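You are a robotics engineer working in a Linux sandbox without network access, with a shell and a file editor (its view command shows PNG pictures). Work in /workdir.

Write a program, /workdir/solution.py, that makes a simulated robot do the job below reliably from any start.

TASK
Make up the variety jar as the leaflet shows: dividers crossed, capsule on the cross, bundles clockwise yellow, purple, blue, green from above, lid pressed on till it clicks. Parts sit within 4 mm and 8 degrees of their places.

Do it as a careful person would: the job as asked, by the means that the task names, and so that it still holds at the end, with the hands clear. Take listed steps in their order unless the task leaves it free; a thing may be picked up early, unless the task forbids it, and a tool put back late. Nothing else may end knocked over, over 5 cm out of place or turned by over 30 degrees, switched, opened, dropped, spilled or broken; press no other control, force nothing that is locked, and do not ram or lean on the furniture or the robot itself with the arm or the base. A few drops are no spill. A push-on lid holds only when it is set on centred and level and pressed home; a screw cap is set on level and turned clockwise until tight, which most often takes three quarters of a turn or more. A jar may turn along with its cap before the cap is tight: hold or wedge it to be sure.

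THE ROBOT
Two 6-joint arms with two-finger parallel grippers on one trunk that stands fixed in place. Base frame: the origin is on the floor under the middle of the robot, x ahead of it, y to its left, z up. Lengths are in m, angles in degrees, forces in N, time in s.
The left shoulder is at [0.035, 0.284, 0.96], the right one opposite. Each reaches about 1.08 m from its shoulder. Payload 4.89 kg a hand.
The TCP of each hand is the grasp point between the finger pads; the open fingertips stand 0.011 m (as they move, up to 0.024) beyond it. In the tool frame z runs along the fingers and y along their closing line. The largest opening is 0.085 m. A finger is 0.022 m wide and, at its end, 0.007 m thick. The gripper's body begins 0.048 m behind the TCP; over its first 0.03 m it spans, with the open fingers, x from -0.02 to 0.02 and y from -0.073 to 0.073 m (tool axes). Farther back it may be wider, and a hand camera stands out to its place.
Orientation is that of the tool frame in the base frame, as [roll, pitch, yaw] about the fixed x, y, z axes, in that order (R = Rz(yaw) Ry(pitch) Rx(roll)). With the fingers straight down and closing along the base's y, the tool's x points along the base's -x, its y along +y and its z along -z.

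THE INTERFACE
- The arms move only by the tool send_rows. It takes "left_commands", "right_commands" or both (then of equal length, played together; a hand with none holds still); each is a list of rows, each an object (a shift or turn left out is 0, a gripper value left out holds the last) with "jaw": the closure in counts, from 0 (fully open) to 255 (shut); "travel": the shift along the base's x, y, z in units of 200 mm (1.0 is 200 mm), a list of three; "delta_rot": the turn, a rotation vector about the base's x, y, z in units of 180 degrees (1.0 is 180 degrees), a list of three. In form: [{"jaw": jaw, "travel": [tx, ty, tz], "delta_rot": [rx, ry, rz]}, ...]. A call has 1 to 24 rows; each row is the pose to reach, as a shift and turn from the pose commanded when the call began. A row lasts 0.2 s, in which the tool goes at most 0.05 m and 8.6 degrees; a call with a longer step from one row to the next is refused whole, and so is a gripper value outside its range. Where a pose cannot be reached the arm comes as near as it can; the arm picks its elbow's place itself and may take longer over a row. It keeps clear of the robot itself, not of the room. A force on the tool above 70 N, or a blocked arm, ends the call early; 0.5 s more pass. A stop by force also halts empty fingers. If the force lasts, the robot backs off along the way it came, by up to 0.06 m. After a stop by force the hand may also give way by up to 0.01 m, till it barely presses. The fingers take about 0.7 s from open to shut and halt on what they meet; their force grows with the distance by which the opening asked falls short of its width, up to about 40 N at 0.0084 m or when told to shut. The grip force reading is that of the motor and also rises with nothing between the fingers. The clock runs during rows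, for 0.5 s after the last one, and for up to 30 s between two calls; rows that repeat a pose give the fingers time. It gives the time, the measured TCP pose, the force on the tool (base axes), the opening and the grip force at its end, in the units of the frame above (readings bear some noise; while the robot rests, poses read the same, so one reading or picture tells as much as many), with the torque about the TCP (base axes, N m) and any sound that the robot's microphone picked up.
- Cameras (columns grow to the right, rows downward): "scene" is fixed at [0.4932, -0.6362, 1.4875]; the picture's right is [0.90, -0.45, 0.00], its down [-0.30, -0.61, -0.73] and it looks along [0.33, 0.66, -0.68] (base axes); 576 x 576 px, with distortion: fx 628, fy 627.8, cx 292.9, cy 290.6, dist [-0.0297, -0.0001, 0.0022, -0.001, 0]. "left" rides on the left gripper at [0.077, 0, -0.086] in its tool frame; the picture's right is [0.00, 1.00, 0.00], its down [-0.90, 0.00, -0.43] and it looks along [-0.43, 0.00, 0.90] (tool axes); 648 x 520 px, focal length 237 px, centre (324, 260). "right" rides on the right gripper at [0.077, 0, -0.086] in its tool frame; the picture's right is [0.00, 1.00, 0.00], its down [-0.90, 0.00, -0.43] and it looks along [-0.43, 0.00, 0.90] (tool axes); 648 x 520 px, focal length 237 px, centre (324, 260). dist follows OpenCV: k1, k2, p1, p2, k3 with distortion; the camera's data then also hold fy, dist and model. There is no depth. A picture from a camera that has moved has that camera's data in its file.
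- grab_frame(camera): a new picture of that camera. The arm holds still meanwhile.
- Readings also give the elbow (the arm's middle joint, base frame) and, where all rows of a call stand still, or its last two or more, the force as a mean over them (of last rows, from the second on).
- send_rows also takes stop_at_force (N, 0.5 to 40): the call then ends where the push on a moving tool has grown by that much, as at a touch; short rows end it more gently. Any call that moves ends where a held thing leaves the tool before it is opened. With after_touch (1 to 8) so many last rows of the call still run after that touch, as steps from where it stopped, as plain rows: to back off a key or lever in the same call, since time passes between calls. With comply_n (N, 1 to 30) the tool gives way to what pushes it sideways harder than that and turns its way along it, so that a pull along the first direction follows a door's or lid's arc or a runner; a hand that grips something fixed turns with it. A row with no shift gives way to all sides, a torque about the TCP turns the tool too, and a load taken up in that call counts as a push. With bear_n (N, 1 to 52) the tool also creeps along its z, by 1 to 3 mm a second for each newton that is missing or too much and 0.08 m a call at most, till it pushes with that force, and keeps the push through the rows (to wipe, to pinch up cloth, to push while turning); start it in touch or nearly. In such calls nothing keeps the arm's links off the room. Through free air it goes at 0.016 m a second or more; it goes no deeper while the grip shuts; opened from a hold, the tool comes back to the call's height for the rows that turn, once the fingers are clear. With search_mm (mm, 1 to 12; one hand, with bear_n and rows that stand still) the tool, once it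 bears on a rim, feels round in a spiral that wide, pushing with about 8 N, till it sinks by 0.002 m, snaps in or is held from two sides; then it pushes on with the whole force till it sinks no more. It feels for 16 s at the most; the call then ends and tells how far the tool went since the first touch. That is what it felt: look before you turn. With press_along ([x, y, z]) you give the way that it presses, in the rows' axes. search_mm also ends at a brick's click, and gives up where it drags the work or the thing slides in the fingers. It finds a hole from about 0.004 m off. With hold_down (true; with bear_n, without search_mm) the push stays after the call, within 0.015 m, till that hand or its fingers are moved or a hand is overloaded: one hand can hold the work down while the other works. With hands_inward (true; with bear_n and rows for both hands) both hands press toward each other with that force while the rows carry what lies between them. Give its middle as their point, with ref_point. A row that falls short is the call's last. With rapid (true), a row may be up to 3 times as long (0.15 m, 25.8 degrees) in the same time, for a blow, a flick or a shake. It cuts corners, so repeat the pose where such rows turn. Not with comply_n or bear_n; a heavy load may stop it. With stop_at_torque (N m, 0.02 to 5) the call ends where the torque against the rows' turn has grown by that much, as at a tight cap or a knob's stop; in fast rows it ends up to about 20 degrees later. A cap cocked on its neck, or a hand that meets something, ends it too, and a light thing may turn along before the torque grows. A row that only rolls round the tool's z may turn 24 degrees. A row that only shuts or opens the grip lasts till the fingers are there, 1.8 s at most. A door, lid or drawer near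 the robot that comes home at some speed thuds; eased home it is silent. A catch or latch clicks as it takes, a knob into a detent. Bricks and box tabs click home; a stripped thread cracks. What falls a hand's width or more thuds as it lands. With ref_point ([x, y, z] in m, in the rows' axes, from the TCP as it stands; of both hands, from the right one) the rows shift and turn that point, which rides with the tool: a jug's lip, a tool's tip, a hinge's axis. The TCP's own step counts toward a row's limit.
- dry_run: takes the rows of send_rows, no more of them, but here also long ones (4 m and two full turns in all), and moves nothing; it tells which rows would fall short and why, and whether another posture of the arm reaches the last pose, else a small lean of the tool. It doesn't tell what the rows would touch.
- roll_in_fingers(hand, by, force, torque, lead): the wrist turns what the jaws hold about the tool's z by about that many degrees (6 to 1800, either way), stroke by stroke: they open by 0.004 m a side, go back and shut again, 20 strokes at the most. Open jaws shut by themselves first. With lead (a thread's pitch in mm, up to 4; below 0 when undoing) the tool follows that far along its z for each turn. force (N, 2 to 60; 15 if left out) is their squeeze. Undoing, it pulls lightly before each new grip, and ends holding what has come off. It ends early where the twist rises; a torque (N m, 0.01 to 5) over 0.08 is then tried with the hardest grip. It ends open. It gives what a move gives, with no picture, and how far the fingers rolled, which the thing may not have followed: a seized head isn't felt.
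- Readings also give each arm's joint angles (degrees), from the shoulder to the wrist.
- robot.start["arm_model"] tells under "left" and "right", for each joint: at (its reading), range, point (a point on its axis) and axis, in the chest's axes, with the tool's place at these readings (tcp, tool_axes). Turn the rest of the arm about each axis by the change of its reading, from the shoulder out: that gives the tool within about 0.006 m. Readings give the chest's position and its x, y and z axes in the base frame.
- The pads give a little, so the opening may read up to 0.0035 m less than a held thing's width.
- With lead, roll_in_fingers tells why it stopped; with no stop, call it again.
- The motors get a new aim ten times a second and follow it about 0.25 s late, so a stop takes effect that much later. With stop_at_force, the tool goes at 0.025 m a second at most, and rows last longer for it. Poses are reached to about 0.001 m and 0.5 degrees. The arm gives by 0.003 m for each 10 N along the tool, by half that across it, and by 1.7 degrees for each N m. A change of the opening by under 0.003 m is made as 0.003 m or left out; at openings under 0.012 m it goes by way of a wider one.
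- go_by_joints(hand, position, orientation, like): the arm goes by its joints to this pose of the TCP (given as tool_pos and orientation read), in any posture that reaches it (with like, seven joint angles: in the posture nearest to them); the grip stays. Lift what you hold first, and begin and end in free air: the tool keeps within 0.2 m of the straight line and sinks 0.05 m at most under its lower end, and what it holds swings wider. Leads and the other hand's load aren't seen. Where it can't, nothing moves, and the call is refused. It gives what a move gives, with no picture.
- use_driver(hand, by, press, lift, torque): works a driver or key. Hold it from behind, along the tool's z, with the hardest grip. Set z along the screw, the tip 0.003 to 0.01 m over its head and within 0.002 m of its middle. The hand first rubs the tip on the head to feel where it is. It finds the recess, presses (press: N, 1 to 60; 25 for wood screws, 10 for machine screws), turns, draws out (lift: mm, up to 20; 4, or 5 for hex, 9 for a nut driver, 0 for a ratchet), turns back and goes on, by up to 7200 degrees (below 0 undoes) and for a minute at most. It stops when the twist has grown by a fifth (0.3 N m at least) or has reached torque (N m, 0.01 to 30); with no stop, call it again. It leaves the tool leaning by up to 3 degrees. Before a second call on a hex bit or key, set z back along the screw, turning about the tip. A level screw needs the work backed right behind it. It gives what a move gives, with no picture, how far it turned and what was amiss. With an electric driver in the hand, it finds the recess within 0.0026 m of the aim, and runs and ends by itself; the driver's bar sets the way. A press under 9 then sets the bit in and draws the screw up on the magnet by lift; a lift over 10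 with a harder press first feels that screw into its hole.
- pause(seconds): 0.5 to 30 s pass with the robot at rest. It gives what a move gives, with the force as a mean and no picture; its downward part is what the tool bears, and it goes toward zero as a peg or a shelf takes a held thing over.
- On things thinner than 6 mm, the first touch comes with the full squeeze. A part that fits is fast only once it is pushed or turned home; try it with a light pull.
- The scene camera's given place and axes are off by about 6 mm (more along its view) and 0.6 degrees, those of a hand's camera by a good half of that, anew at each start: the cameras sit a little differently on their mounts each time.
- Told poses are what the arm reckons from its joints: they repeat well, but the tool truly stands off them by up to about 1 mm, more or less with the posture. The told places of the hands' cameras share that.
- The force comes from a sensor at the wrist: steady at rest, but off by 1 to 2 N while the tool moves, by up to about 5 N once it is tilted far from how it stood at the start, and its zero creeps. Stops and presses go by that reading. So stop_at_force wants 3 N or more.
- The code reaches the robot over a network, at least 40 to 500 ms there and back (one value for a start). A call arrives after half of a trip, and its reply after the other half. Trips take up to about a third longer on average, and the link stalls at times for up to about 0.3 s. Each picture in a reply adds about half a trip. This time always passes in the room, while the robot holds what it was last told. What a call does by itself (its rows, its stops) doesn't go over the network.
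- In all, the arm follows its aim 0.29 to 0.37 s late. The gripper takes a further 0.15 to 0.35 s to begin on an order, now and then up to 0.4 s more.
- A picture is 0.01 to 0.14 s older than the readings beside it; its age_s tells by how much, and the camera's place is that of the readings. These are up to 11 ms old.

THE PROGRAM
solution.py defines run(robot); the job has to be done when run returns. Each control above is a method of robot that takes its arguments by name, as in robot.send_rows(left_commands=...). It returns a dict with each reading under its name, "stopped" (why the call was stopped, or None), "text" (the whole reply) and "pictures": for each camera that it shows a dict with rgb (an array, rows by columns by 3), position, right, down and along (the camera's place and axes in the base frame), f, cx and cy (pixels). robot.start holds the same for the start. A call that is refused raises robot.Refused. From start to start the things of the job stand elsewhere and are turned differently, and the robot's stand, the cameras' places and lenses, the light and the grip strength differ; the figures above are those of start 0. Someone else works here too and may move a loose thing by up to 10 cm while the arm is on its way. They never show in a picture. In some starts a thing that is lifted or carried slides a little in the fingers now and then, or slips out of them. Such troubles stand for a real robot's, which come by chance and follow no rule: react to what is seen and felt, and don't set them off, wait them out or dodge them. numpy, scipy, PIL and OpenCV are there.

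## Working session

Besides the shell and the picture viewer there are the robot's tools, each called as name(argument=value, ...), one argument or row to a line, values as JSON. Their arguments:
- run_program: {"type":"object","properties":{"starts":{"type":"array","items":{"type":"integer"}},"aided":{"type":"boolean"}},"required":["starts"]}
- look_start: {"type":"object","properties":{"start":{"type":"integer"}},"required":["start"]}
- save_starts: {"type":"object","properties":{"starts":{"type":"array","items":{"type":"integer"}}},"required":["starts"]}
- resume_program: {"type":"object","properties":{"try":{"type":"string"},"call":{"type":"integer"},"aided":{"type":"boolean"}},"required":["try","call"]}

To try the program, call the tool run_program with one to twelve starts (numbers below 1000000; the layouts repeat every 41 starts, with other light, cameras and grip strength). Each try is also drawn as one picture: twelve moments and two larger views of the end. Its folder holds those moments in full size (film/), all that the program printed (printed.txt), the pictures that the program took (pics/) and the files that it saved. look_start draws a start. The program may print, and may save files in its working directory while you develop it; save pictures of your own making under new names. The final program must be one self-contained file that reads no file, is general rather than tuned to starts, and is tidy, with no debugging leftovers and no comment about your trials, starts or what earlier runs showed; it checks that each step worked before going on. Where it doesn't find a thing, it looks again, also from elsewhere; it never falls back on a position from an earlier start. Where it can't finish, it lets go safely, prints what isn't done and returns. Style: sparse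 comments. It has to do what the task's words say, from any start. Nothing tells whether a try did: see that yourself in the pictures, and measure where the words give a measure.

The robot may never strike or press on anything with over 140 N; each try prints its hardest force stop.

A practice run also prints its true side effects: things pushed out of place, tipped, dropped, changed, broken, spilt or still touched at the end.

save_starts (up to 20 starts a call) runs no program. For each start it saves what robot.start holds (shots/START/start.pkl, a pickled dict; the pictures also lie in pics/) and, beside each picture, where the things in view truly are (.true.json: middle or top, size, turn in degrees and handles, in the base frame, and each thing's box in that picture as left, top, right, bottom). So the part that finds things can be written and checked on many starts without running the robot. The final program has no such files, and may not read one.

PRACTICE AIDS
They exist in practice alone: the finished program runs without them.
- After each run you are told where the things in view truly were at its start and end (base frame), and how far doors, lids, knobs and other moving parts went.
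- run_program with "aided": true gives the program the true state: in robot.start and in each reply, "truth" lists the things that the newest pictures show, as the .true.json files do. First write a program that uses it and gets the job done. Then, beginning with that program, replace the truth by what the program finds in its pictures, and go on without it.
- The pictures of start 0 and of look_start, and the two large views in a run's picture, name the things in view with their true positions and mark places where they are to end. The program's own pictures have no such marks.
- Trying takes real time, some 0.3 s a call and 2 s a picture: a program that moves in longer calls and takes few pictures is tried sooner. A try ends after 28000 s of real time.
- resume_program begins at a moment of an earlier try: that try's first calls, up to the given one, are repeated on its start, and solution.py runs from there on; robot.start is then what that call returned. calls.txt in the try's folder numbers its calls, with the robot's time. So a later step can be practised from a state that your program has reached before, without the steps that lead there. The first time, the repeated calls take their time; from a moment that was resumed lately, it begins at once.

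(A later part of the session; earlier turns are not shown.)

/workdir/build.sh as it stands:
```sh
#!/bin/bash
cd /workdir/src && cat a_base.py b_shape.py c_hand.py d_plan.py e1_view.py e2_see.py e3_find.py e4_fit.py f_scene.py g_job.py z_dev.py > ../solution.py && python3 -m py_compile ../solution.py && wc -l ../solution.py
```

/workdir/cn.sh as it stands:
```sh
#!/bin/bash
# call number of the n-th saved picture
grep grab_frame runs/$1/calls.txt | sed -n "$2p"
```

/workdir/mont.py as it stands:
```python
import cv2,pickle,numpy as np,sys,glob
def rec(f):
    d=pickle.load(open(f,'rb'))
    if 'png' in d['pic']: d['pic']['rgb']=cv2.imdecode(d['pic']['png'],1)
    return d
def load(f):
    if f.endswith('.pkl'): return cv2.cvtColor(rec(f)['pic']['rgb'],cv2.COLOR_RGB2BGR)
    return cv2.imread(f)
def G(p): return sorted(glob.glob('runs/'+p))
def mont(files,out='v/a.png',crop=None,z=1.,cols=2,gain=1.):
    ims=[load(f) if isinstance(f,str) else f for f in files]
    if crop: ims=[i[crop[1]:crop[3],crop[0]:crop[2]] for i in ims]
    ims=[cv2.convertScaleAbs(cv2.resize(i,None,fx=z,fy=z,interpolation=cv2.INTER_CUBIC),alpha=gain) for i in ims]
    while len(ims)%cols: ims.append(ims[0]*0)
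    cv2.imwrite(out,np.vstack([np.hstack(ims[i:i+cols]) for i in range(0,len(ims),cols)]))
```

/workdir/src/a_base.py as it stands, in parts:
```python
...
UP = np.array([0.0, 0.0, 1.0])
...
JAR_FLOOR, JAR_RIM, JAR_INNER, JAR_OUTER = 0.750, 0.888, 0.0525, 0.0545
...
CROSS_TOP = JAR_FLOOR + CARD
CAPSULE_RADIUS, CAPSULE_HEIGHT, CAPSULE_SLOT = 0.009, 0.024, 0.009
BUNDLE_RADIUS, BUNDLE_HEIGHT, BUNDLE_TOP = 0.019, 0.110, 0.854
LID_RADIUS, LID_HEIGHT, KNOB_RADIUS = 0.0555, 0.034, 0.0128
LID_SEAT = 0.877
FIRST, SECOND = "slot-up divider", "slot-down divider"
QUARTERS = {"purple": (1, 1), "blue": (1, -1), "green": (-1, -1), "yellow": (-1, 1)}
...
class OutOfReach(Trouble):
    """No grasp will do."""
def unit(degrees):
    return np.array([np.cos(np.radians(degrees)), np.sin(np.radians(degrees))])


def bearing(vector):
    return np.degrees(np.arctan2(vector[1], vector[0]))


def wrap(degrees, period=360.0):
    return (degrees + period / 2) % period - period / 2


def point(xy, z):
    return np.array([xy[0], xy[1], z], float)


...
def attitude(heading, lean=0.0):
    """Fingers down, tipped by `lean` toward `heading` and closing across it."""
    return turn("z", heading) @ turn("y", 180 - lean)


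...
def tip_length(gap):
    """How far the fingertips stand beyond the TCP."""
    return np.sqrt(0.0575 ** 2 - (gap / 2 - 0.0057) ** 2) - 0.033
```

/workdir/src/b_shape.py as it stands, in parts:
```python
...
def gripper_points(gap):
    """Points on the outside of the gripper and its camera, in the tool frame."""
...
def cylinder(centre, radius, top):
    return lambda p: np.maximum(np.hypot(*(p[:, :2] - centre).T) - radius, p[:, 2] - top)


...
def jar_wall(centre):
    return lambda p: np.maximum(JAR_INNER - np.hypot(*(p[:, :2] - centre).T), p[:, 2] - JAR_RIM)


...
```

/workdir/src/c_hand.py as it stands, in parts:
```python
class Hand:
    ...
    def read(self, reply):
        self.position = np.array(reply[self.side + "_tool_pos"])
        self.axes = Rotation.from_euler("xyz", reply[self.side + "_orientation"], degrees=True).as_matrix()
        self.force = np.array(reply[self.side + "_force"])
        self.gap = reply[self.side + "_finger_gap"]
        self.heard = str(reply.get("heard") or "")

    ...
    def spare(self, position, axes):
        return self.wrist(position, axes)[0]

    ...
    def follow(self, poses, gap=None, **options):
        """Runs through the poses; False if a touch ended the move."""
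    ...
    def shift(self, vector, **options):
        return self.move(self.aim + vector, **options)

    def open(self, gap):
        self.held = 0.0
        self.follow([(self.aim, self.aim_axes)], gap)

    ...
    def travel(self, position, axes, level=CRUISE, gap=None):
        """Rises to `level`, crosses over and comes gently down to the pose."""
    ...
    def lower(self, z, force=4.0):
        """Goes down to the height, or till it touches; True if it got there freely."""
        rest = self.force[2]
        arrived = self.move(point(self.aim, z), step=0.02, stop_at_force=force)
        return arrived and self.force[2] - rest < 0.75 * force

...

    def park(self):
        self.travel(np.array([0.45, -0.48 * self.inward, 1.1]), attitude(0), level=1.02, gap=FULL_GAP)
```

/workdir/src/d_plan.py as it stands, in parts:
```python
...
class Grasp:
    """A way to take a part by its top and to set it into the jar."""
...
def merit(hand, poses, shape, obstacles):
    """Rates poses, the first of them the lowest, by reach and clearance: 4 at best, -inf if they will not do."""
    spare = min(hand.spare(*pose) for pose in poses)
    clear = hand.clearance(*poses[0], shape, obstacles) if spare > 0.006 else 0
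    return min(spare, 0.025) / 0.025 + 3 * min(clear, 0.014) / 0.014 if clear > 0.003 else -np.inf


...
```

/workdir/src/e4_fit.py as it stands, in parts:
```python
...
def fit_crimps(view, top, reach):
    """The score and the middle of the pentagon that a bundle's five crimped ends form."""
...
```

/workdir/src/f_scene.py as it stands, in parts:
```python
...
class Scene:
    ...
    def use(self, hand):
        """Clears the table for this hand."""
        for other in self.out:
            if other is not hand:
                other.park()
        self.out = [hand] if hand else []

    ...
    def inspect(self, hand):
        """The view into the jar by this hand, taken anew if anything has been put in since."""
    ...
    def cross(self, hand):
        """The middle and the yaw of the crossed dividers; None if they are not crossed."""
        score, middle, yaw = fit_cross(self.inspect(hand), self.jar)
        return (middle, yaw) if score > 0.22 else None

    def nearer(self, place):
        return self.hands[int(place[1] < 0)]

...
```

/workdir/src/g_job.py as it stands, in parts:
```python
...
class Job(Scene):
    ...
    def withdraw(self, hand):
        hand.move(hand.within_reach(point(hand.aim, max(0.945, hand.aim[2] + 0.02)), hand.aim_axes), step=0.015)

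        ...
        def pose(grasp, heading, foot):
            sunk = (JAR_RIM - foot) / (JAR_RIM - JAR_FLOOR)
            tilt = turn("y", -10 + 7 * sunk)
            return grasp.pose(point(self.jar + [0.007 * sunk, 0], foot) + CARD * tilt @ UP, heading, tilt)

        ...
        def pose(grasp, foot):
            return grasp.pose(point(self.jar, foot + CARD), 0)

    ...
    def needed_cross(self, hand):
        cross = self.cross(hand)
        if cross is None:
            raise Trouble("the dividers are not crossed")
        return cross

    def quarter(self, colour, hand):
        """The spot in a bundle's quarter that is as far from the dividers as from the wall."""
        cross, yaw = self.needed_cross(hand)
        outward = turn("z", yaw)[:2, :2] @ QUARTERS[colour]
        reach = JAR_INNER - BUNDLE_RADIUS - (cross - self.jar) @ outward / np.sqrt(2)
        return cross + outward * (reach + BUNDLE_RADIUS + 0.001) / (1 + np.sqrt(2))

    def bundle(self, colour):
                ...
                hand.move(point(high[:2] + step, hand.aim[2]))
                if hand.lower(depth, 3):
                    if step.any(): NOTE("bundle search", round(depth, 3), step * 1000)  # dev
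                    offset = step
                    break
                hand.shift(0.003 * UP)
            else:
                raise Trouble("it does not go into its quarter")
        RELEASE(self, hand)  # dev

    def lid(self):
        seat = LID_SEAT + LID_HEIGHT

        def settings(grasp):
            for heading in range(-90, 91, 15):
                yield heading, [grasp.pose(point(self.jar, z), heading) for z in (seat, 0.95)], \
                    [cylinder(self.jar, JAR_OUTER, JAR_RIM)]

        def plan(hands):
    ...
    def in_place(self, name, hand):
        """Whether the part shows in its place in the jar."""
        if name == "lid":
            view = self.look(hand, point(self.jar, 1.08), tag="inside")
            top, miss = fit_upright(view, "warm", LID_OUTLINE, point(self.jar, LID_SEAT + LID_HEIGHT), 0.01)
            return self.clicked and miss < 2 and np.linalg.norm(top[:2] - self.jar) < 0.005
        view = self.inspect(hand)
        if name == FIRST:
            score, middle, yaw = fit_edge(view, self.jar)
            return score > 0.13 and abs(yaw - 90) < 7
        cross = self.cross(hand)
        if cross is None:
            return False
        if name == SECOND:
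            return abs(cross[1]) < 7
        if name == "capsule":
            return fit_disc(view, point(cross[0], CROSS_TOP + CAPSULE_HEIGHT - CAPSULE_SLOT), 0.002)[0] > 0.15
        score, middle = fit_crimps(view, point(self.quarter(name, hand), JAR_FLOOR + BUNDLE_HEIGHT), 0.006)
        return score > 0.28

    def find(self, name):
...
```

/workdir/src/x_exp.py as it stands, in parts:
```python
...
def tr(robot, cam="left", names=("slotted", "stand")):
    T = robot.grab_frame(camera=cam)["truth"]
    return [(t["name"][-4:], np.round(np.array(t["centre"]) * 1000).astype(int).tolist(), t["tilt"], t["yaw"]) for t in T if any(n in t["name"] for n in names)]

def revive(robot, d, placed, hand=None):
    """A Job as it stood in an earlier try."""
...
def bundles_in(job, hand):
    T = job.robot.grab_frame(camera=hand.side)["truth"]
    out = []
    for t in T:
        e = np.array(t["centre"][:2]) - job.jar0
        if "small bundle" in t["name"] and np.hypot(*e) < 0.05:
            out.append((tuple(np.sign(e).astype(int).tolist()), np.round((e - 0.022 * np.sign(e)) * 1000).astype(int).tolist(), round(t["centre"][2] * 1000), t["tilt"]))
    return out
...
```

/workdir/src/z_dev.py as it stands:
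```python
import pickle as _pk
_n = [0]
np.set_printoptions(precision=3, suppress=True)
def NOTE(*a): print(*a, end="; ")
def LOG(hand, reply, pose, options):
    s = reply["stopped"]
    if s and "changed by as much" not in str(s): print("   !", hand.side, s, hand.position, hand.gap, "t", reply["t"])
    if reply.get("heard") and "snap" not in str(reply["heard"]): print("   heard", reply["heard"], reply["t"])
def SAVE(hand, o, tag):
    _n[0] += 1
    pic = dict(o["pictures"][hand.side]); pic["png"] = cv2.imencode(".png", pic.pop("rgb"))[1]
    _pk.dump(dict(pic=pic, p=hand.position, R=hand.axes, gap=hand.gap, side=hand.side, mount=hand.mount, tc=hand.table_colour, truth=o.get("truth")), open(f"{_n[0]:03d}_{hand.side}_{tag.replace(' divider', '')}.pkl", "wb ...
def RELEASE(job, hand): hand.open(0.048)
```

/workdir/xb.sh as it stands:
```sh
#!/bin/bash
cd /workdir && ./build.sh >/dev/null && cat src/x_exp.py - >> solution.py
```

```bash
cd /workdir && python3 - <<'EOF'
p='src/g_job.py'; s=open(p).read()
s=s.replace('''        RELEASE(self, hand)  # dev
''','''        hand.open(hand.gap + 0.001)
        hand.open(0.046)
        self.centre_bundles(hand)

    def sight_bundle(self, colour, hand):
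        """The middle of the bundle in that quarter and the shift to its place; None if it is not there."""
        goal = (self.quarter(colour, hand) + self.jar + 0.022 * np.array(QUARTERS[colour])) / 2
        score, middle = fit_crimps(self.inspect(hand), point(goal, BUNDLE_SEAT), 0.007)
        return (middle, goal - middle) if score > 0.28 else None

    def centre_bundles(self, hand):
        for _ in range(4):
            self.withdraw(hand)
            self.inside = None
            sights = filter(None, (self.sight_bundle(colour, hand) for colour in QUARTERS))
            strays = [(middle, shift) for middle, shift in sights if np.linalg.norm(shift) > STRAY]
            if not strays:
                return
            self.walk(hand, *strays[0])

    def walk(self, hand, middle, shift):
        """Shifts a bundle in the jar: the shut fingertips press beside its middle and turn it about that spot."""
        solids = [jar_wall(self.jar), cylinder(self.needed_cross(hand)[0], CAPSULE_RADIUS - 0.001, CAPSULE_SEAT)]
        shape, options = gripper_points(0.0), []
        for angle, arm, heading, lean in itertools.product(range(0, 360, 20), (0.009, 0.012), range(-75, 76, 25), (0, 8)):
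            way = shift @ unit(angle + 90)
            if abs(way) > 0.5 * np.linalg.norm(shift):
                swing = np.clip(np.degrees(way / arm), -25, 25)
                grasp = Grasp(hand, heading, lean, 0.011 * np.sign(lean), -0.011 * np.sin(np.radians(lean)), 0.0)
                poses = [grasp.pose(point(middle - arm * unit(angle), BUNDLE_SEAT), heading + swing * t)
                         for t in np.linspace(0, 1, 7)]
                above = poses[0][0] + 0.04 * UP, poses[0][1]
                room = min(merit(hand, [pose, above], shape, solids) for pose in poses[::6])
                options.append((room + 10 * abs(way) / np.linalg.norm(shift) + 100 * arm - lean / 8, poses, (angle, arm, heading, lean, swing)))
        score, poses, info = max(options, key=lambda option: option[0])
        NOTE("walk", (middle - self.jar) * 1000, shift * 1000, "%.1f" % score, info)  # dev
        if score == -np.inf:
            raise OutOfReach("the fingers do not fit in")
        position, axes = poses[0]
        hand.travel(position + 0.04 * UP, axes, level=0.94, gap=0.0)
        if not hand.lower(position[2] - 0.004, 3):
            hand.bear(poses, 4)
        hand.shift(0.012 * UP)
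''')
s=s.replace('''        score, middle = fit_crimps(view, point(self.quarter(name, hand), JAR_FLOOR + BUNDLE_HEIGHT), 0.006)
        return score > 0.28
''','''        return self.sight_bundle(name, hand) is not None
''')
s=s.replace("point(cross[0], CROSS_TOP + CAPSULE_HEIGHT - CAPSULE_SLOT)","point(cross[0], CAPSULE_SEAT)")
open(p,'w').write(s)
p='src/a_base.py'; s=open(p).read()
s=s.replace("LID_SEAT = 0.877\n","CAPSULE_SEAT, BUNDLE_SEAT, LID_SEAT = CROSS_TOP + CAPSULE_HEIGHT - CAPSULE_SLOT, JAR_FLOOR + BUNDLE_HEIGHT, 0.877\nSTRAY = 0.002\n")
open(p,'w').write(s)
p='src/c_hand.py'; s=open(p).read()
s=s.replace('''    def park(self):''','''    def bear(self, poses, force):
        """Runs through the poses while pressing along the fingers."""
        self.follow(poses, bear_n=force)
        self.aim = self.position

    def park(self):''')
open(p,'w').write(s)
EOF
sed -i '/^def RELEASE/d' src/z_dev.py
grep -n "right_inside\|top_lid" <(ls runs/037_start50/*.pkl) | tail -4; for n in 61; do ./cn.sh 037_start50 $n; done
./xb.sh <<'EOF'
def run(robot):
    global STRAY
    STRAY = 0.0015
    job = revive(robot, '037_start50', [FIRST, SECOND, "capsule"]); job.jar0 = job.jar.copy(); hand = job.hands[1]; job.out = [hand]
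    walk = job.walk
    def w(*a):
        walk(*a); job.withdraw(hand); job.inside = None; job.inspect(hand); print("->", [b[1] for b in bundles_in(job, hand)], tr(robot, "right", ("variety", "caps")))
    job.walk = w
    print([b[:2] for b in bundles_in(job, hand)])
    job.centre_bundles(hand); job.centre_bundles(hand)
EOF
```

```text
61:runs/037_start50/061_right_inside.pkl
63:runs/037_start50/063_left_top_lid.pkl
67:runs/037_start50/067_left_top_lid.pkl
68:runs/037_start50/068_left_top_lid.pkl
201 436.4 s grab_frame
```

resume_program(
  try="037_start50",
  call=201,
  aided=true,
)

```text
start 50: the program crashed; ended at 511 s after 30 calls; force stops 0; side effects: none; picture: runs/047_start50/film.png
truly, at the start (base frame, m): slotted divider middle [0.905, 0.154, 0.798], turned -79.0 degrees; slotted divider middle [0.964, 0.165, 0.798], turned -79.0 degrees; drying capsule middle [0.819, 0.252, 0.752], turned 138.0 degrees; small bundle middle [0.95, -0.41, 0.799], turned -97.0 degrees; small bundle middle [0.849, -0.334, 0.799], turned -85.0 degrees; small bundle middle [0.861, -0.423, 0.799], turned -73.0 degrees; small bundle middle [0.938, -0.321, 0.799], turned -61.0 degrees; knobbed copper lid middle [0.967, 0.442, 0.757], turned -169.0 degrees
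truly, at the end (base frame, m): slotted divider middle [0.877, -0.018, 0.8], turned -90.0 degrees; slotted divider middle [0.877, -0.018, 0.8], turned 1.0 degrees; drying capsule middle [0.877, -0.018, 0.854], turned 91.0 degrees; small bundle middle [0.855, 0.005, 0.805], turned -74.0 degrees; small bundle middle [0.855, -0.045, 0.805], turned -83.0 degrees; small bundle middle [0.9, -0.04, 0.805], turned -77.0 degrees; small bundle middle [0.897, 0.005, 0.805], turned -22.0 degrees; knobbed copper lid middle [0.967, 0.442, 0.757], turned -169.0 degrees; variety jar middle [0.875, -0.02, 0.817], turned -90.0 degrees; leaflet middle [1.13, 0.009, 0.873], turned -90.0 degrees; divider stand middle [0.926, 0.158, 0.755], turned -79.0 degrees; bundle tray middle [0.899, -0.372, 0.748], turned -82.0 degrees
[((-1, 1), [2, 3]), ((-1, -1), [2, -3]), ((1, -1), [1, 3]), ((1, 1), [0, 3])]
walk [ 22.91  -19.372] [ 0.  -1.8] 11.0 (20, 0.012, 50, 8, np.float64(-8.076063181592996)); -> [[2, 3], [2, -3], [4, 3], [0, 3]] [('sule', [877, -18, 854], 0, 91.0), (' jar', [875, -20, 817], 0, -90.0)]
walk [ 25.61  -19.672] [-2.7 -1.5] 10.5 (320, 0.012, 0, 8, np.float64(-13.772918049397745)); -> [[2, 3], [2, -3], [3, 2], [0, 3]] [('sule', [877, -18, 854], 0, 91.0), (' jar', [875, -20, 817], 0, -90.0)]
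walk [ 24.41  -20.572] [-1.5 -0.6] -inf (60, 0.009, -75, 0, np.float64(6.360074114223829)); Traceback (most recent call last):
  File "<frozen runpy>", line 203, in _run_module_as_main
  File "<frozen runpy>", line 88, in _run_code
  File "solution.py", line 1381, in run
    job.centre_bundles(hand); job.centre_bundles(hand)
    ~~~~~~~~~~~~~~~~~~^^^^^^
  File "solution.py", line 1205, in centre_bundles
    self.walk(hand, *strays[0])
    ~~~~~~~~~^^^^^^^^^^^^^^^^^^
  File "solution.py", line 1378, in w
    walk(*a); job.withdraw(hand); job.inside = None; job.inspect(hand); print("->", [b[1] for b in bundles_in(job, hand)], tr(robot, "right", ("variety", "caps")))
    ~~~~^^^^
  File "solution.py", line 1224, in walk
    raise OutOfReach("the fingers do not fit in")
<run_path>.OutOfReach: the fingers do not fit in
```

```bash
cd /workdir && ./xb.sh <<'EOF'
def run(robot):
    job = revive(robot, '037_start50', [FIRST, SECOND, "capsule"]); job.jar0 = job.jar.copy(); hand = job.hands[1]; job.out = [hand]
    def see(colour):
        job.withdraw(hand); job.inside = None; job.inspect(hand)
        return job.sight_bundle(colour, hand)[0]
    def yaw(colour):
        T = robot.grab_frame(camera="right")["truth"]
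        return [(np.round((np.subtract(t["centre"][:2], job.jar0)) * 1000).astype(int).tolist(), t["tilt"], t["yaw"]) for t in T if "small bundle" in t["name"] and np.linalg.norm(t["centre"][:2] - job.jar0 - 0.022 * np.array(QUARTERS[colour])) < 0.01]
    def test(colour, angle, arm, heading, lean, swing):
        middle = see(colour); y0 = yaw(colour)
        grasp = Grasp(hand, heading, lean, 0.011 * np.sign(lean), -0.011 * np.sin(np.radians(lean)), 0.0)
        poses = [grasp.pose(point(middle - arm * unit(angle), BUNDLE_SEAT), heading + swing * t) for t in np.linspace(0, 1, 7)]
        position, axes = poses[0]
        hand.travel(position + 0.04 * UP, axes, level=0.94, gap=0.0)
        hand.lower(position[2] - 0.004, 3); dz = (hand.position - position) * 1000; y1 = yaw(colour)
        hand.bear(poses, 4); y2 = yaw(colour); e = (hand.position - poses[-1][0]) * 1000
        hand.shift(0.012 * UP)
        print(colour, angle, heading, lean, swing, "want", unit(angle + 90) * arm * np.radians(swing) * 1000, "got", (see(colour) - middle) * 1000, dz, e, y0, y1, y2, yaw(colour))
    test("blue", 20, 0.012, 50, 8, -12)
    test("green", -135, 0.009, -50, 0, -15)
    test("green", -135, 0.009, -50, 8, 15)
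    test("yellow", 135, 0.009, 50, 0, 15)
    test("purple", 45, 0.011, 45, 8, -12)
EOF
```

```text
(no output)
```

resume_program(
  try="037_start50",
  call=201,
  aided=true,
)

```text
start 50: the program ran to its end; ended at 580 s after 76 calls; force stops 0; side effects: none; picture: runs/048_start50/film.png
truly, at the start (base frame, m): slotted divider middle [0.905, 0.154, 0.798], turned -79.0 degrees; slotted divider middle [0.964, 0.165, 0.798], turned -79.0 degrees; drying capsule middle [0.819, 0.252, 0.752], turned 138.0 degrees; small bundle middle [0.95, -0.41, 0.799], turned -97.0 degrees; small bundle middle [0.849, -0.334, 0.799], turned -85.0 degrees; small bundle middle [0.861, -0.423, 0.799], turned -73.0 degrees; small bundle middle [0.938, -0.321, 0.799], turned -61.0 degrees; knobbed copper lid middle [0.967, 0.442, 0.757], turned -169.0 degrees
truly, at the end (base frame, m): slotted divider middle [0.877, -0.018, 0.8], turned -90.0 degrees; slotted divider middle [0.877, -0.019, 0.8], turned 1.0 degrees; drying capsule middle [0.877, -0.018, 0.854], turned 91.0 degrees; small bundle middle [0.854, 0.003, 0.805], turned -63.0 degrees; small bundle middle [0.854, -0.044, 0.805], turned -94.0 degrees; small bundle middle [0.901, -0.04, 0.805], turned -70.0 degrees; small bundle middle [0.898, 0.004, 0.805], turned -24.0 degrees; knobbed copper lid middle [0.967, 0.442, 0.757], turned -169.0 degrees; variety jar middle [0.875, -0.02, 0.817], turned -90.0 degrees; leaflet middle [1.13, 0.009, 0.873], turned -90.0 degrees; divider stand middle [0.926, 0.158, 0.755], turned -79.0 degrees; bundle tray middle [0.899, -0.372, 0.748], turned -82.0 degrees
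blue 20 50 8 -12 want [ 0.86  -2.362] got [ 2.654 -1.604] [-0.26  -0.023 -0.712] [ 1.132  0.424 -0.512] [([23, -19], 0, -60.0)] [([23, -19], 0, -60.0)] [([25, -20], 0, -70.0)] [([26, -20], 0, -70.0)]
green -135 -50 0 -15 want [-1.666  1.666] got [-1.178  1.882] [-0.075  0.117 -0.717] [ 0.225  0.017 -0.717] [([-20, -25], 0, -83.0)] [([-20, -25], 0, -83.0)] [([-21, -23], 0, -97.0)] [([-21, -23], 0, -97.0)]
green -135 -50 8 15 want [ 1.666 -1.666] got [-0.049 -0.913] [ 0.346  0.037 -0.812] [-0.1   -0.432 -0.812] [([-21, -23], 0, -97.0)] [([-21, -23], 0, -97.0)] [([-21, -24], 0, -94.0)] [([-21, -24], 0, -94.0)]
yellow 135 50 0 15 want [-1.666 -1.666] got [-0.696 -1.537] [-0.502 -0.333 -0.617] [ 0.598 -0.033 -0.617] [([-20, 25], 0, -74.0)] [([-21, 25], 0, -74.0)] [([-21, 23], 0, -63.0)] [([-21, 23], 0, -63.0)]
purple 45 45 8 -12 want [ 1.629 -1.629] got [ 0.014 -0.164] [-0.849 -0.218 -0.812] [ 0.447  0.222 -0.712] [([22, 24], 0, -22.0)] [([22, 24], 0, -22.0)] [([23, 24], 0, -24.0)] [([23, 24], 0, -24.0)]
```

```bash
cd /workdir && cat > t.py <<'EOF'
from dev import *
import collections
st=pickle.load(open('shots/9/start.pkl','rb'))
rb=types.SimpleNamespace(start=st)
for side in('left','right'):
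    h=Hand(rb,side)
    for y in(-0.05,0.0,0.05):
        print(side,y,[round(h.spare(np.array([x,y,z]),attitude(0))*1000) for z in (0.884,0.924) for x in(0.86,0.88,0.90)])
print(collections.Counter(tuple(t['centre'][:2]) for f in glob.glob('runs/0[23]*/006*.pkl') for t in pickle.load(open(f,'rb'))['truth'] if 'variety' in t['name']))
EOF
python3 t.py
```

```text
left -0.05 [-18, -35, -52, -27, -44, -61]
left 0.0 [6, -11, -29, -3, -20, -38]
left 0.05 [28, 10, -8, 19, 1, -17]
right -0.05 [28, 10, -8, 19, 1, -17]
right 0.0 [6, -11, -29, -3, -20, -38]
right 0.05 [-18, -35, -52, -27, -44, -61]Traceback (most recent call last):
  File "/workdir/t.py", line 9, in <module>
    print(collections.Counter(tuple(t['centre'][:2]) for f in glob.glob('runs/0[23]*/006*.pkl') for t in pickle.load(open(f,'rb'))['truth'] if 'variety' in t['name']))
          ~~~~~~~~~~~~~~~~~~~^^^^^^^^^^^^^^^^^^^^^^^^^^^^^^^^^^^^^^^^^^^^^^^^^^^^^^^^^^^^^^^^^^^^^^^^^^^^^^^^^^^^^^^^^^^^^^^^^^^^^^^^^^^^^^^^^^^^^^^^^^^^^^^^^^^^^^^^^
    self.update(iterable, **kwds)
    ~~~~~~~~~~~^^^^^^^^^^^^^^^^^^
    _count_elements(self, iterable)
    ~~~~~~~~~~~~~~~^^^^^^^^^^^^^^^^
  File "/workdir/t.py", line 9, in <genexpr>
    print(collections.Counter(tuple(t['centre'][:2]) for f in glob.glob('runs/0[23]*/006*.pkl') for t in pickle.load(open(f,'rb'))['truth'] if 'variety' in t['name']))
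                                                                                                         ~~~~~~~~~~~~~~~~~~~~~~~~~^^^^^^^^^
TypeError: 'NoneType' object is not iterable
```

```bash
cd /workdir && python3 - <<'EOF'
p='src/g_job.py'; s=open(p).read()
old=s[s.index('    def centre_bundles(self, hand):'):s.index('    def lid(self):')]
new='''    def centre_bundles(self):
        for _ in range(4):
            hand, self.inside = self.out[0], None
            self.withdraw(hand)
            sights = list(filter(None, (self.sight_bundle(colour, hand) for colour in QUARTERS)))
            if not any(self.walk(middle, shift) for middle, shift in sights if np.linalg.norm(shift) > STRAY):
                return

    def walk(self, middle, shift):
        """Shifts a bundle in the jar: the shut fingertips press beside its middle and turn it about that spot."""
        hand, shape, options = self.nearer(middle), gripper_points(0.0), []
        solids = [jar_wall(self.jar), cylinder(self.jar, CAPSULE_RADIUS - 0.001, CAPSULE_SEAT)]
        for angle, arm, heading in itertools.product(range(0, 360, 15), (0.009, 0.012), range(-75, 76, 15)):
            way = shift @ unit(angle + 90)
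            swing = np.clip(np.degrees(1.2 * way / arm), -25, 25)
            pivot = point(middle - arm * unit(angle), BUNDLE_SEAT + tip_length(0.0))
            poses = [(pivot, attitude(heading + swing * t)) for t in np.linspace(0, 1, 7)]
            if abs(way) > 0.6 * np.linalg.norm(shift):
                room = min(merit(hand, [pose], shape, solids) for pose in poses[::6])
                options.append((room + 10 * abs(way) / np.linalg.norm(shift) + 100 * arm, poses))
        score, poses = max(options, key=lambda option: option[0])
        NOTE("walk", (middle - self.jar) * 1000, shift * 1000, "%.1f" % score)  # dev
        if score == -np.inf:
            return False
        self.use(hand)
        pivot, axes = poses[0]
        hand.travel(pivot + 0.008 * UP, axes, gap=0.0)
        if not hand.lower(pivot[2] - 0.004, 3):
            hand.bear(poses, 4)
        hand.shift(0.012 * UP)
        return True

'''
s=s.replace(old,new).replace("self.centre_bundles(hand)","self.centre_bundles()")
open(p,'w').write(s)
EOF
./xb.sh <<'EOF'
def run(robot):
    d = '037_start50' if abs(robot.start["right_tool_pos"][0] - 0.93) < 0.04 else '033_start56'
    job = revive(robot, d, [FIRST, SECOND, "capsule"]); job.jar0 = job.jar.copy(); hand = job.hands[1]; job.out = [hand]
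    walk = job.walk
    def w(*a):
        r = walk(*a); hand = job.out[0]; job.withdraw(hand); job.inside = None; job.inspect(hand); print("->", [b[1] for b in bundles_in(job, hand)], tr(robot, hand.side, ("variety", "caps"))); return r
    job.walk = w
    print([b[:2] for b in bundles_in(job, hand)])
    job.centre_bundles()
EOF
ls runs/033_start56/*.pkl | grep -n "right_inside" | tail -1; ./cn.sh 033_start56 63
```

```text
63:runs/033_start56/063_right_inside.pkl
344 579.2 s grab_frame
```

resume_program(
  try="037_start50",
  call=201,
  aided=true,
)

```text
start 50: the program crashed; ended at 445 s after 6 calls; force stops 0; side effects: none; picture: runs/049_start50/film.png
truly, at the start (base frame, m): slotted divider middle [0.905, 0.154, 0.798], turned -79.0 degrees; slotted divider middle [0.964, 0.165, 0.798], turned -79.0 degrees; drying capsule middle [0.819, 0.252, 0.752], turned 138.0 degrees; small bundle middle [0.95, -0.41, 0.799], turned -97.0 degrees; small bundle middle [0.849, -0.334, 0.799], turned -85.0 degrees; small bundle middle [0.861, -0.423, 0.799], turned -73.0 degrees; small bundle middle [0.938, -0.321, 0.799], turned -61.0 degrees; knobbed copper lid middle [0.967, 0.442, 0.757], turned -169.0 degrees
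truly, at the end (base frame, m): slotted divider middle [0.877, -0.018, 0.8], turned -89.0 degrees; slotted divider middle [0.876, -0.019, 0.8], turned 1.0 degrees; drying capsule middle [0.876, -0.018, 0.854], turned 90.0 degrees; small bundle middle [0.855, 0.005, 0.805], turned -74.0 degrees; small bundle middle [0.855, -0.045, 0.805], turned -83.0 degrees; small bundle middle [0.898, -0.039, 0.805], turned -60.0 degrees; small bundle middle [0.897, 0.005, 0.805], turned -22.0 degrees; knobbed copper lid middle [0.967, 0.442, 0.757], turned -169.0 degrees; variety jar middle [0.875, -0.02, 0.817], turned -90.0 degrees; divider stand middle [0.926, 0.158, 0.755], turned -79.0 degrees; leaflet middle [1.13, 0.009, 0.873], turned -90.0 degrees
[]
Traceback (most recent call last):
  File "solution.py", line 1378, in run
    job.centre_bundles()
    ~~~~~~~~~~~~~~~~~~^^
  File "solution.py", line 1201, in centre_bundles
    sights = list(filter(None, (self.sight_bundle(colour, hand) for colour in QUARTERS)))
  File "solution.py", line 1201, in <genexpr>
    sights = list(filter(None, (self.sight_bundle(colour, hand) for colour in QUARTERS)))
                                ~~~~~~~~~~~~~~~~~^^^^^^^^^^^^^^
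  File "solution.py", line 1193, in sight_bundle
    goal = (self.quarter(colour, hand) + self.jar + 0.022 * np.array(QUARTERS[colour])) / 2
            ~~~~~~~~~~~~^^^^^^^^^^^^^^
  File "solution.py", line 1152, in quarter
    cross, yaw = self.needed_cross(hand)
                 ~~~~~~~~~~~~~~~~~^^^^^^
  File "solution.py", line 1145, in needed_cross
    cross = self.cross(hand)
  File "solution.py", line 862, in cross
    score, middle, yaw = fit_cross(self.inspect(hand), self.jar)
                                   ~~~~~~~~~~~~^^^^^^
  File "solution.py", line 857, in inspect
    raise Trouble("the jar's rim does not show")
<run_path>.Trouble: the jar's rim does not show
```

```bash
cd /workdir && sed -i "s/^    d = '037_start50' if .*/    d = '037_start50' if robot.start['t'] < 500 else '033_start56'/" solution.py
```

```text
(no output)
```

resume_program(
  try="037_start50",
  call=201,
  aided=true,
)

```text
start 50: the program ran to its end; ended at 491 s after 23 calls; force stops 0; side effects: none; picture: runs/050_start50/film.png
truly, at the start (base frame, m): slotted divider middle [0.905, 0.154, 0.798], turned -79.0 degrees; slotted divider middle [0.964, 0.165, 0.798], turned -79.0 degrees; drying capsule middle [0.819, 0.252, 0.752], turned 138.0 degrees; small bundle middle [0.95, -0.41, 0.799], turned -97.0 degrees; small bundle middle [0.849, -0.334, 0.799], turned -85.0 degrees; small bundle middle [0.861, -0.423, 0.799], turned -73.0 degrees; small bundle middle [0.938, -0.321, 0.799], turned -61.0 degrees; knobbed copper lid middle [0.967, 0.442, 0.757], turned -169.0 degrees
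truly, at the end (base frame, m): slotted divider middle [0.877, -0.018, 0.8], turned -90.0 degrees; slotted divider middle [0.876, -0.019, 0.8], turned 1.0 degrees; drying capsule middle [0.876, -0.018, 0.854], turned 90.0 degrees; small bundle middle [0.855, 0.005, 0.805], turned -74.0 degrees; small bundle middle [0.853, -0.043, 0.805], turned -92.0 degrees; small bundle middle [0.898, -0.039, 0.805], turned -60.0 degrees; small bundle middle [0.897, 0.005, 0.805], turned -22.0 degrees; knobbed copper lid middle [0.967, 0.442, 0.757], turned -169.0 degrees; variety jar middle [0.875, -0.02, 0.817], turned -90.0 degrees; leaflet middle [1.13, 0.009, 0.873], turned -90.0 degrees; divider stand middle [0.926, 0.158, 0.755], turned -79.0 degrees; bundle tray middle [0.899, -0.372, 0.748], turned -82.0 degrees
[((-1, 1), [2, 3]), ((-1, -1), [2, -3]), ((1, -1), [1, 3]), ((1, 1), [0, 3])]
walk [-20.367 -25.569] [-1.2  3.6] 12.6; -> [[2, 3], [0, -1], [1, 3], [0, 3]] [('sule', [876, -18, 854], 0, 90.0), (' jar', [875, -20, 817], 0, -90.0)]
walk [ 23.024 -19.274] [-0.3 -2.1] -inf; -> [[2, 3], [0, -1], [1, 3], [0, 3]] [('sule', [876, -18, 854], 0, 90.0), (' jar', [875, -20, 817], 0, -90.0)]
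```

resume_program(
  try="033_start56",
  call=344,
  aided=true,
)

```text
start 56: the program ran to its end; ended at 699 s after 54 calls; force stops 0; side effects: none; picture: runs/051_start56/film.png
truly, at the start (base frame, m): slotted divider middle [0.861, 0.347, 0.798], turned -107.0 degrees; slotted divider middle [0.918, 0.33, 0.798], turned -107.0 degrees; drying capsule middle [0.79, 0.291, 0.752], turned -118.0 degrees; small bundle middle [0.859, -0.254, 0.799], turned -108.0 degrees; small bundle middle [0.773, -0.159, 0.799], turned -96.0 degrees; small bundle middle [0.769, -0.249, 0.799], turned -84.0 degrees; small bundle middle [0.863, -0.164, 0.799], turned -72.0 degrees; knobbed copper lid middle [0.827, 0.658, 0.757], turned 15.0 degrees; bundle tray middle [0.816, -0.207, 0.748], turned -93.0 degrees; variety jar middle [0.775, 0.13, 0.817], turned -90.0 degrees
truly, at the end (base frame, m): slotted divider middle [0.775, 0.13, 0.8], turned -95.0 degrees; slotted divider middle [0.775, 0.13, 0.8], turned 175.0 degrees; drying capsule middle [0.775, 0.13, 0.854], turned -94.0 degrees; small bundle middle [0.755, 0.152, 0.805], turned -76.0 degrees; small bundle middle [0.75, 0.11, 0.805], turned -71.0 degrees; small bundle middle [0.796, 0.104, 0.805], turned -78.0 degrees; small bundle middle [0.799, 0.148, 0.805], turned 9.0 degrees; knobbed copper lid middle [0.827, 0.658, 0.757], turned 15.0 degrees; variety jar middle [0.776, 0.129, 0.817], turned -90.0 degrees; leaflet middle [1.087, 0.068, 0.873], turned -88.0 degrees; divider stand middle [0.884, 0.34, 0.755], turned -107.0 degrees; bundle tray middle [0.816, -0.207, 0.748], turned -93.0 degrees
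[((-1, 1), [1, 0]), ((-1, -1), [-3, 2]), ((1, -1), [-2, -4]), ((1, 1), [2, -3])]
walk [24.422 19.03 ] [-1.8  2.4] 9.2; -> [[2, 0], [-3, 2], [-1, -4], [3, -4]] [('sule', [775, 130, 854], 0, -94.0), (' jar', [775, 129, 817], 0, -90.0)]
walk [25.065 18.916] [-2.4  2.4] 10.1; -> [[2, 0], [-3, 2], [-1, -4], [1, -3]] [('sule', [775, 130, 854], 0, -94.0), (' jar', [776, 129, 817], 0, -90.0)]
walk [22.665 19.216] [0.  2.1] 12.5; -> [[2, 0], [-3, 2], [-1, -4], [1, -4]] [('sule', [775, 130, 854], 0, -94.0), (' jar', [776, 129, 817], 0, -90.0)]
walk [23.265 18.916] [-0.6  2.4] 11.6; -> [[2, 0], [-3, 2], [-1, -4], [2, -4]] [('sule', [775, 130, 854], 0, -94.0), (' jar', [776, 129, 817], 0, -90.0)]
```

```bash
cd /workdir && ./xb.sh <<'EOF'
def run(robot):
    job = revive(robot, '033_start56', [FIRST, SECOND, "capsule"]); job.jar0 = job.jar.copy(); hand = job.hands[0]; job.out = [job.hands[1]]
    job.use(hand)
    def see(colour):
        job.withdraw(hand); job.inside = None; job.inspect(hand)
        return job.sight_bundle(colour, hand)[0]
    def yaw(colour):
        T = robot.grab_frame(camera=hand.side)["truth"]
        return [(np.round((np.subtract(t["centre"][:2], job.jar0)) * 1000).astype(int).tolist(), t["tilt"], t["yaw"]) for t in T if "small bundle" in t["name"] and np.linalg.norm(t["centre"][:2] - job.jar0 - 0.022 * np.array(QUARTERS[colour])) < 0.01]
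    def test(colour, angle, arm, heading, swing, N):
        middle = see(colour); y0 = yaw(colour)
        pivot = point(middle - arm * unit(angle), BUNDLE_SEAT + tip_length(0.0))
        poses = [(pivot, attitude(heading + swing * t)) for t in np.linspace(0, 1, 7)]
        position, axes = poses[0]
        hand.travel(position + 0.008 * UP, axes, level=0.94, gap=0.0)
        hand.lower(position[2] - 0.004, 3); dz = (hand.position - position) * 1000; tilt = np.degrees(hand.axes[:2, 2])
        hand.bear(poses, N); y2 = yaw(colour)
        hand.shift(0.012 * UP)
        print(colour, angle, heading, swing, N, "want", np.round(unit(angle + 90) * arm * np.radians(swing) * 1000, 1), "got", np.round((see(colour) - middle) * 1000, 1), "%.1f" % dz[2], np.round(tilt, 1), y0, y2)
    for N in (4, 9):
        test("purple", 40, 0.010, -50, 13, N)
        test("purple", 40, 0.010, -40, -13, N)
        test("green", -135, 0.010, -50, 13, N)
        test("green", -135, 0.010, -40, -13, N)
EOF
```

```text
(no output)
```

resume_program(
  try="033_start56",
  call=344,
  aided=true,
)

```text
start 56: the program ran to its end; ended at 757 s after 105 calls; force stops 0; side effects: none; picture: runs/052_start56/film.png
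truly, at the start (base frame, m): slotted divider middle [0.861, 0.347, 0.798], turned -107.0 degrees; slotted divider middle [0.918, 0.33, 0.798], turned -107.0 degrees; drying capsule middle [0.79, 0.291, 0.752], turned -118.0 degrees; small bundle middle [0.859, -0.254, 0.799], turned -108.0 degrees; small bundle middle [0.773, -0.159, 0.799], turned -96.0 degrees; small bundle middle [0.769, -0.249, 0.799], turned -84.0 degrees; small bundle middle [0.863, -0.164, 0.799], turned -72.0 degrees; knobbed copper lid middle [0.827, 0.658, 0.757], turned 15.0 degrees; bundle tray middle [0.816, -0.207, 0.748], turned -93.0 degrees; variety jar middle [0.775, 0.13, 0.817], turned -90.0 degrees
truly, at the end (base frame, m): slotted divider middle [0.774, 0.129, 0.8], turned -95.0 degrees; slotted divider middle [0.774, 0.129, 0.8], turned 175.0 degrees; drying capsule middle [0.774, 0.129, 0.854], turned -94.0 degrees; small bundle middle [0.754, 0.152, 0.805], turned -76.0 degrees; small bundle middle [0.748, 0.111, 0.805], turned -82.0 degrees; small bundle middle [0.795, 0.103, 0.805], turned -78.0 degrees; small bundle middle [0.8, 0.149, 0.805], turned -10.0 degrees; knobbed copper lid middle [0.827, 0.658, 0.757], turned 15.0 degrees; variety jar middle [0.775, 0.129, 0.817], turned -90.0 degrees; leaflet middle [1.087, 0.068, 0.873], turned -88.0 degrees; divider stand middle [0.884, 0.34, 0.755], turned -107.0 degrees; bundle tray middle [0.816, -0.207, 0.748], turned -93.0 degrees
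purple 40 -50 13 4 want [-1.5  1.7] got [-1.   1.3] -1.4 [0. 0.] [([24, 19], 0, -17.0)] [([23, 20], 0, -6.0)]
purple 40 -40 -13 4 want [ 1.5 -1.7] got [ 1.1 -0.8] -1.7 [ 0.1 -0.1] [([23, 20], 0, -6.0)] [([24, 19], 0, -12.0)]
green -135 -50 13 4 want [ 1.6 -1.6] got [-0.6 -0.5] -1.4 [0.1 0.2] [([-25, -20], 0, -72.0)] [([-25, -21], 0, -69.0)]
green -135 -40 -13 4 want [-1.6  1.6] got [-0.2  0.8] -1.4 [ 0.1 -0.1] [([-25, -21], 0, -69.0)] [([-26, -20], 0, -74.0)]
purple 40 -50 13 9 want [-1.5  1.7] got [-0.6  2.2] -1.4 [-0. -0.] [([24, 19], 0, -12.0)] [([24, 20], 0, 0.0)]
purple 40 -40 -13 9 want [ 1.5 -1.7] got [ 1.9 -1.1] -1.5 [-0.2  0.1] [([24, 21], 0, 0.0)] [([26, 19], 0, -10.0)]
green -135 -50 13 9 want [ 1.6 -1.6] got [-0.2 -1. ] -1.4 [-0.1 -0.1] [([-26, -20], 0, -74.0)] [([-26, -21], 0, -73.0)]
green -135 -40 -13 9 want [-1.6  1.6] got [-1.2  1.7] -1.5 [0. 0.] [([-26, -21], 0, -73.0)] [([-27, -19], 0, -82.0)]
```

```bash
cd /workdir && ./xb.sh <<'EOF'
def run(robot):
    job = revive(robot, '037_start41', [FIRST, SECOND, "capsule"]); job.jar0 = job.jar.copy(); job.out = [job.hands[1]]
    rng = np.random.default_rng(1); shape = gripper_points(0.0)
    def see(colour, hand):
        job.use(hand); job.withdraw(hand); job.inside = None; job.inspect(hand)
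        return job.sight_bundle(colour, hand)
    solids = [jar_wall(job.jar), cylinder(job.jar, CAPSULE_RADIUS - 0.001, CAPSULE_SEAT)]
    for colour in QUARTERS:
        hand = job.hands[QUARTERS[colour][1] < 0]
        middle, shift = see(colour, hand)
        for k in range(8):
            for _ in range(5000):
                angle, arm, rel = rng.uniform(0, 360), rng.choice([0.009, 0.013]), 90 * (k % 2) + rng.uniform(-10, 10)
                way = 0.0022 * rng.choice([-1, 1]); swing = np.degrees(way / arm); heading = wrap(angle + rel, 180) - swing / 2
                pivot = point(middle - arm * unit(angle), BUNDLE_SEAT + tip_length(0.0))
                poses = [(pivot, attitude(heading + swing * t)) for t in np.linspace(0, 1, 7)]
                if np.linalg.norm(way * unit(angle + 90) - shift) < 0.0018 + _ * 1e-6 and min(merit(hand, [pose], shape, solids) for pose in poses[::6]) > 0: break
            else: print("none"); continue
            hand.travel(pivot + 0.008 * UP, poses[0][1], level=0.94, gap=0.0)
            hand.lower(pivot[2] - 0.004, 3); hand.bear(poses, 6); hand.shift(0.012 * UP)
            new, shift = see(colour, hand); d = (new - middle) * 1000; middle = new
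            print(colour[0], "out %.0f rel %.0f arm %.0f: along %.1f across %.1f" % (abs(wrap(angle - bearing(QUARTERS[colour]))), rel, arm * 1000, d @ unit(angle + 90) * np.sign(way), d @ unit(angle)))
EOF
ls runs/037_start41/*.pkl | grep -n "right_inside" | tail -1; ./cn.sh 037_start41 $(ls runs/037_start41/*.pkl | grep -n "right_inside" | tail -1 | cut -d: -f1)
```

```text
68:runs/037_start41/068_right_inside.pkl
223 453.6 s grab_frame
```

resume_program(
  try="037_start41",
  call=223,
  aided=true,
)

```text
start 41: the program ran to its end; ended at 971 s after 177 calls; force stops 0; side effects: none; picture: runs/053_start41/film.png
truly, at the start (base frame, m): slotted divider middle [0.807, 0.26, 0.798], turned -68.0 degrees; slotted divider middle [0.862, 0.282, 0.798], turned -68.0 degrees; drying capsule middle [0.799, -0.052, 0.752], turned 126.0 degrees; small bundle middle [0.85, -0.297, 0.799], turned -73.0 degrees; small bundle middle [0.726, -0.267, 0.799], turned -61.0 degrees; small bundle middle [0.773, -0.344, 0.799], turned -49.0 degrees; small bundle middle [0.803, -0.22, 0.799], turned -37.0 degrees; knobbed copper lid middle [0.754, 0.448, 0.757], turned 8.0 degrees; divider stand middle [0.835, 0.271, 0.755], turned -68.0 degrees; bundle tray middle [0.788, -0.282, 0.748], turned -58.0 degrees; variety jar middle [0.775, 0.03, 0.817], turned -90.0 degrees
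truly, at the end (base frame, m): slotted divider middle [0.776, 0.03, 0.8], turned 89.0 degrees; slotted divider middle [0.776, 0.03, 0.8], turned -2.0 degrees; drying capsule middle [0.776, 0.03, 0.854], turned -2.0 degrees; small bundle middle [0.755, 0.052, 0.805], turned -79.0 degrees; small bundle middle [0.755, 0.009, 0.805], turned -67.0 degrees; small bundle middle [0.796, 0.008, 0.805], turned -65.0 degrees; small bundle middle [0.799, 0.05, 0.805], turned -2.0 degrees; knobbed copper lid middle [0.754, 0.448, 0.757], turned 8.0 degrees; variety jar middle [0.776, 0.03, 0.817], turned -90.0 degrees; leaflet middle [1.082, -0.01, 0.873], turned -81.0 degrees; divider stand middle [0.824, 0.267, 0.755], turned -68.0 degrees; bundle tray middle [0.788, -0.282, 0.748], turned -58.0 degrees
none
p out 63 rel 93 arm 13: along 1.8 across -0.5
none
p out 54 rel 84 arm 13: along 0.7 across 0.5
none
p out 57 rel 93 arm 13: along 2.5 across 0.2
p out 58 rel -9 arm 13: along 2.1 across 0.3
p out 70 rel 87 arm 9: along 2.9 across 0.6
none
b out 51 rel 82 arm 13: along 1.5 across 1.1
none
b out 47 rel 98 arm 13: along 2.5 across 0.7
none
b out 63 rel 95 arm 13: along 1.3 across -0.4
none
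b out 62 rel 90 arm 13: along 1.9 across 0.7
g out 56 rel 10 arm 13: along 1.9 across -1.1
g out 64 rel 95 arm 13: along 2.6 across -0.2
g out 60 rel -8 arm 13: along 1.9 across -0.3
g out 69 rel 100 arm 13: along 0.7 across -0.6
none
g out 61 rel 81 arm 9: along 0.9 across 0.6
g out 53 rel 10 arm 13: along 2.2 across -0.8
g out 57 rel 94 arm 13: along 4.2 across 0.5
none
y out 54 rel 98 arm 13: along 1.5 across 1.0
none
y out 61 rel 96 arm 9: along 2.0 across 0.1
none
y out 53 rel 86 arm 13: along 1.4 across 0.0
none
y out 61 rel 95 arm 13: along 1.7 across -0.6
```

```bash
cd /workdir && sed -i 's/cylinder(self.jar, CAPSULE_RADIUS - 0.001, CAPSULE_SEAT)\]/cylinder(self.jar, CAPSULE_RADIUS - 0.001, CAPSULE_SEAT - 0.003)]/; s/hand.bear(poses, 4)/hand.bear(poses, 6)/; s/np.degrees(1.2 \* way \/ arm)/np.degrees(1.15 * way \/ arm)/; s/ + 100 \* arm, poses))/ + 100 * arm, poses))/' src/g_job.py && sed -i 's/^STRAY = 0.002$/STRAY = 0.0022/' src/a_base.py && ./xb.sh <<'EOF'
def run(robot):
    d = '033_start44' if robot.start['t'] < 540 else '027_start9'
    job = revive(robot, d, [FIRST, SECOND, "capsule"]); job.jar0 = job.jar.copy(); hand = job.hands[1]; job.out = [hand]
    walk = job.walk
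    def w(*a):
        r = walk(*a); hand = job.out[0]; job.withdraw(hand); job.inside = None; job.inspect(hand); print("->", [b[1] for b in bundles_in(job, hand)], tr(robot, hand.side, ("variety",))); return r
    job.walk = w
    print([b[:2] for b in bundles_in(job, hand)])
    job.centre_bundles()
EOF
for d in 033_start44 027_start9 027_start14 024_start17; do ./cn.sh $d $(ls runs/$d/*.pkl | grep -n "right_inside" | tail -1 | cut -d: -f1); done
```

```text
224 428.8 s grab_frame
227 429.6 s grab_frame
231 393.1 s grab_frame
205 363.0 s grab_frame
```

```bash
cd /workdir && sed -i "s/^    d = '033_start44' if .*/    d = {429: '033_start44', 430: '027_start9', 393: '027_start14', 363: '024_start17'}[round(robot.start['t'])]/" solution.py
```

```text
(no output)
```

resume_program(
  try="033_start44",
  call=224,
  aided=true,
)

```text
start 44: the program ran to its end; ended at 486 s after 32 calls; force stops 0; side effects: none; picture: runs/054_start44/film.png
truly, at the start (base frame, m): slotted divider middle [0.69, 0.347, 0.798], turned -120.0 degrees; slotted divider middle [0.742, 0.317, 0.798], turned -120.0 degrees; drying capsule middle [0.922, -0.037, 0.752], turned -6.0 degrees; small bundle middle [0.932, -0.347, 0.799], turned -95.0 degrees; small bundle middle [0.828, -0.273, 0.799], turned -83.0 degrees; small bundle middle [0.843, -0.362, 0.799], turned -71.0 degrees; small bundle middle [0.917, -0.258, 0.799], turned -59.0 degrees; knobbed copper lid middle [0.914, 0.413, 0.757], turned 89.0 degrees; divider stand middle [0.716, 0.332, 0.755], turned -120.0 degrees; variety jar middle [0.775, 0.03, 0.817], turned -90.0 degrees; bundle tray middle [0.88, -0.31, 0.748], turned -80.0 degrees
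truly, at the end (base frame, m): slotted divider middle [0.777, 0.029, 0.8], turned -88.0 degrees; slotted divider middle [0.777, 0.029, 0.8], turned -179.0 degrees; drying capsule middle [0.777, 0.029, 0.854], turned 2.0 degrees; small bundle middle [0.754, 0.05, 0.805], turned -84.0 degrees; small bundle middle [0.754, 0.006, 0.805], turned -87.0 degrees; small bundle middle [0.8, 0.008, 0.805], turned -83.0 degrees; small bundle middle [0.798, 0.05, 0.805], turned -51.0 degrees; knobbed copper lid middle [0.914, 0.413, 0.757], turned 89.0 degrees; variety jar middle [0.775, 0.029, 0.817], turned -90.0 degrees; leaflet middle [1.106, 0.082, 0.873], turned -77.0 degrees; divider stand middle [0.71, 0.336, 0.755], turned -120.0 degrees; bundle tray middle [0.88, -0.31, 0.748], turned -80.0 degrees
[((-1, 1), [2, 2]), ((-1, -1), [2, -4]), ((1, -1), [2, 0]), ((1, 1), [1, -2])]
walk [-19.467 -24.464] [-1.5  1.8] 13.1; -> [[2, 2], [1, -2], [2, 0], [1, -2]] [(' jar', [775, 29, 817], 0, -90.0)]
walk [-19.996  25.   ] [-1.5 -2.7] 13.1; -> [[1, -2], [1, -2], [3, 0], [1, -2]] [(' jar', [775, 29, 817], 0, -90.0)]
```

resume_program(
  try="027_start14",
  call=231,
  aided=true,
)

```text
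start 14: the program ran to its end; ended at 424 s after 17 calls; force stops 0; side effects: none; picture: runs/055_start14/film.png
truly, at the start (base frame, m): slotted divider middle [0.825, 0.218, 0.798], turned -114.0 degrees; slotted divider middle [0.88, 0.194, 0.798], turned -114.0 degrees; drying capsule middle [0.735, 0.057, 0.752], turned 149.0 degrees; small bundle middle [0.796, -0.379, 0.799], turned -119.0 degrees; small bundle middle [0.731, -0.27, 0.799], turned -107.0 degrees; small bundle middle [0.709, -0.357, 0.799], turned -95.0 degrees; small bundle middle [0.818, -0.292, 0.799], turned -83.0 degrees; knobbed copper lid middle [0.804, 0.395, 0.757], turned -125.0 degrees; bundle tray middle [0.764, -0.325, 0.748], turned -104.0 degrees; divider stand middle [0.852, 0.206, 0.755], turned -114.0 degrees; variety jar middle [0.825, -0.02, 0.817], turned -90.0 degrees
truly, at the end (base frame, m): slotted divider middle [0.828, -0.021, 0.8], turned -92.0 degrees; slotted divider middle [0.828, -0.02, 0.8], turned 177.0 degrees; drying capsule middle [0.828, -0.021, 0.854], turned 178.0 degrees; small bundle middle [0.806, 0.002, 0.805], turned -125.0 degrees; small bundle middle [0.804, -0.042, 0.805], turned -105.0 degrees; small bundle middle [0.849, -0.043, 0.805], turned -82.0 degrees; small bundle middle [0.85, 0.001, 0.805], turned -33.0 degrees; knobbed copper lid middle [0.804, 0.395, 0.757], turned -125.0 degrees; variety jar middle [0.827, -0.021, 0.817], turned -90.0 degrees; leaflet middle [1.149, 0.033, 0.873], turned -82.0 degrees; bundle tray middle [0.764, -0.325, 0.748], turned -104.0 degrees; divider stand middle [0.845, 0.209, 0.755], turned -114.0 degrees
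[((-1, 1), [3, 0]), ((-1, -1), [1, 0]), ((1, -1), [1, -2]), ((1, 1), [5, -2])]
walk [25.572 20.311] [-2.7  1.2] 13.0; -> [[3, 0], [1, 0], [2, -1], [3, -1]] [(' jar', [827, -21, 817], 0, -90.0)]
```

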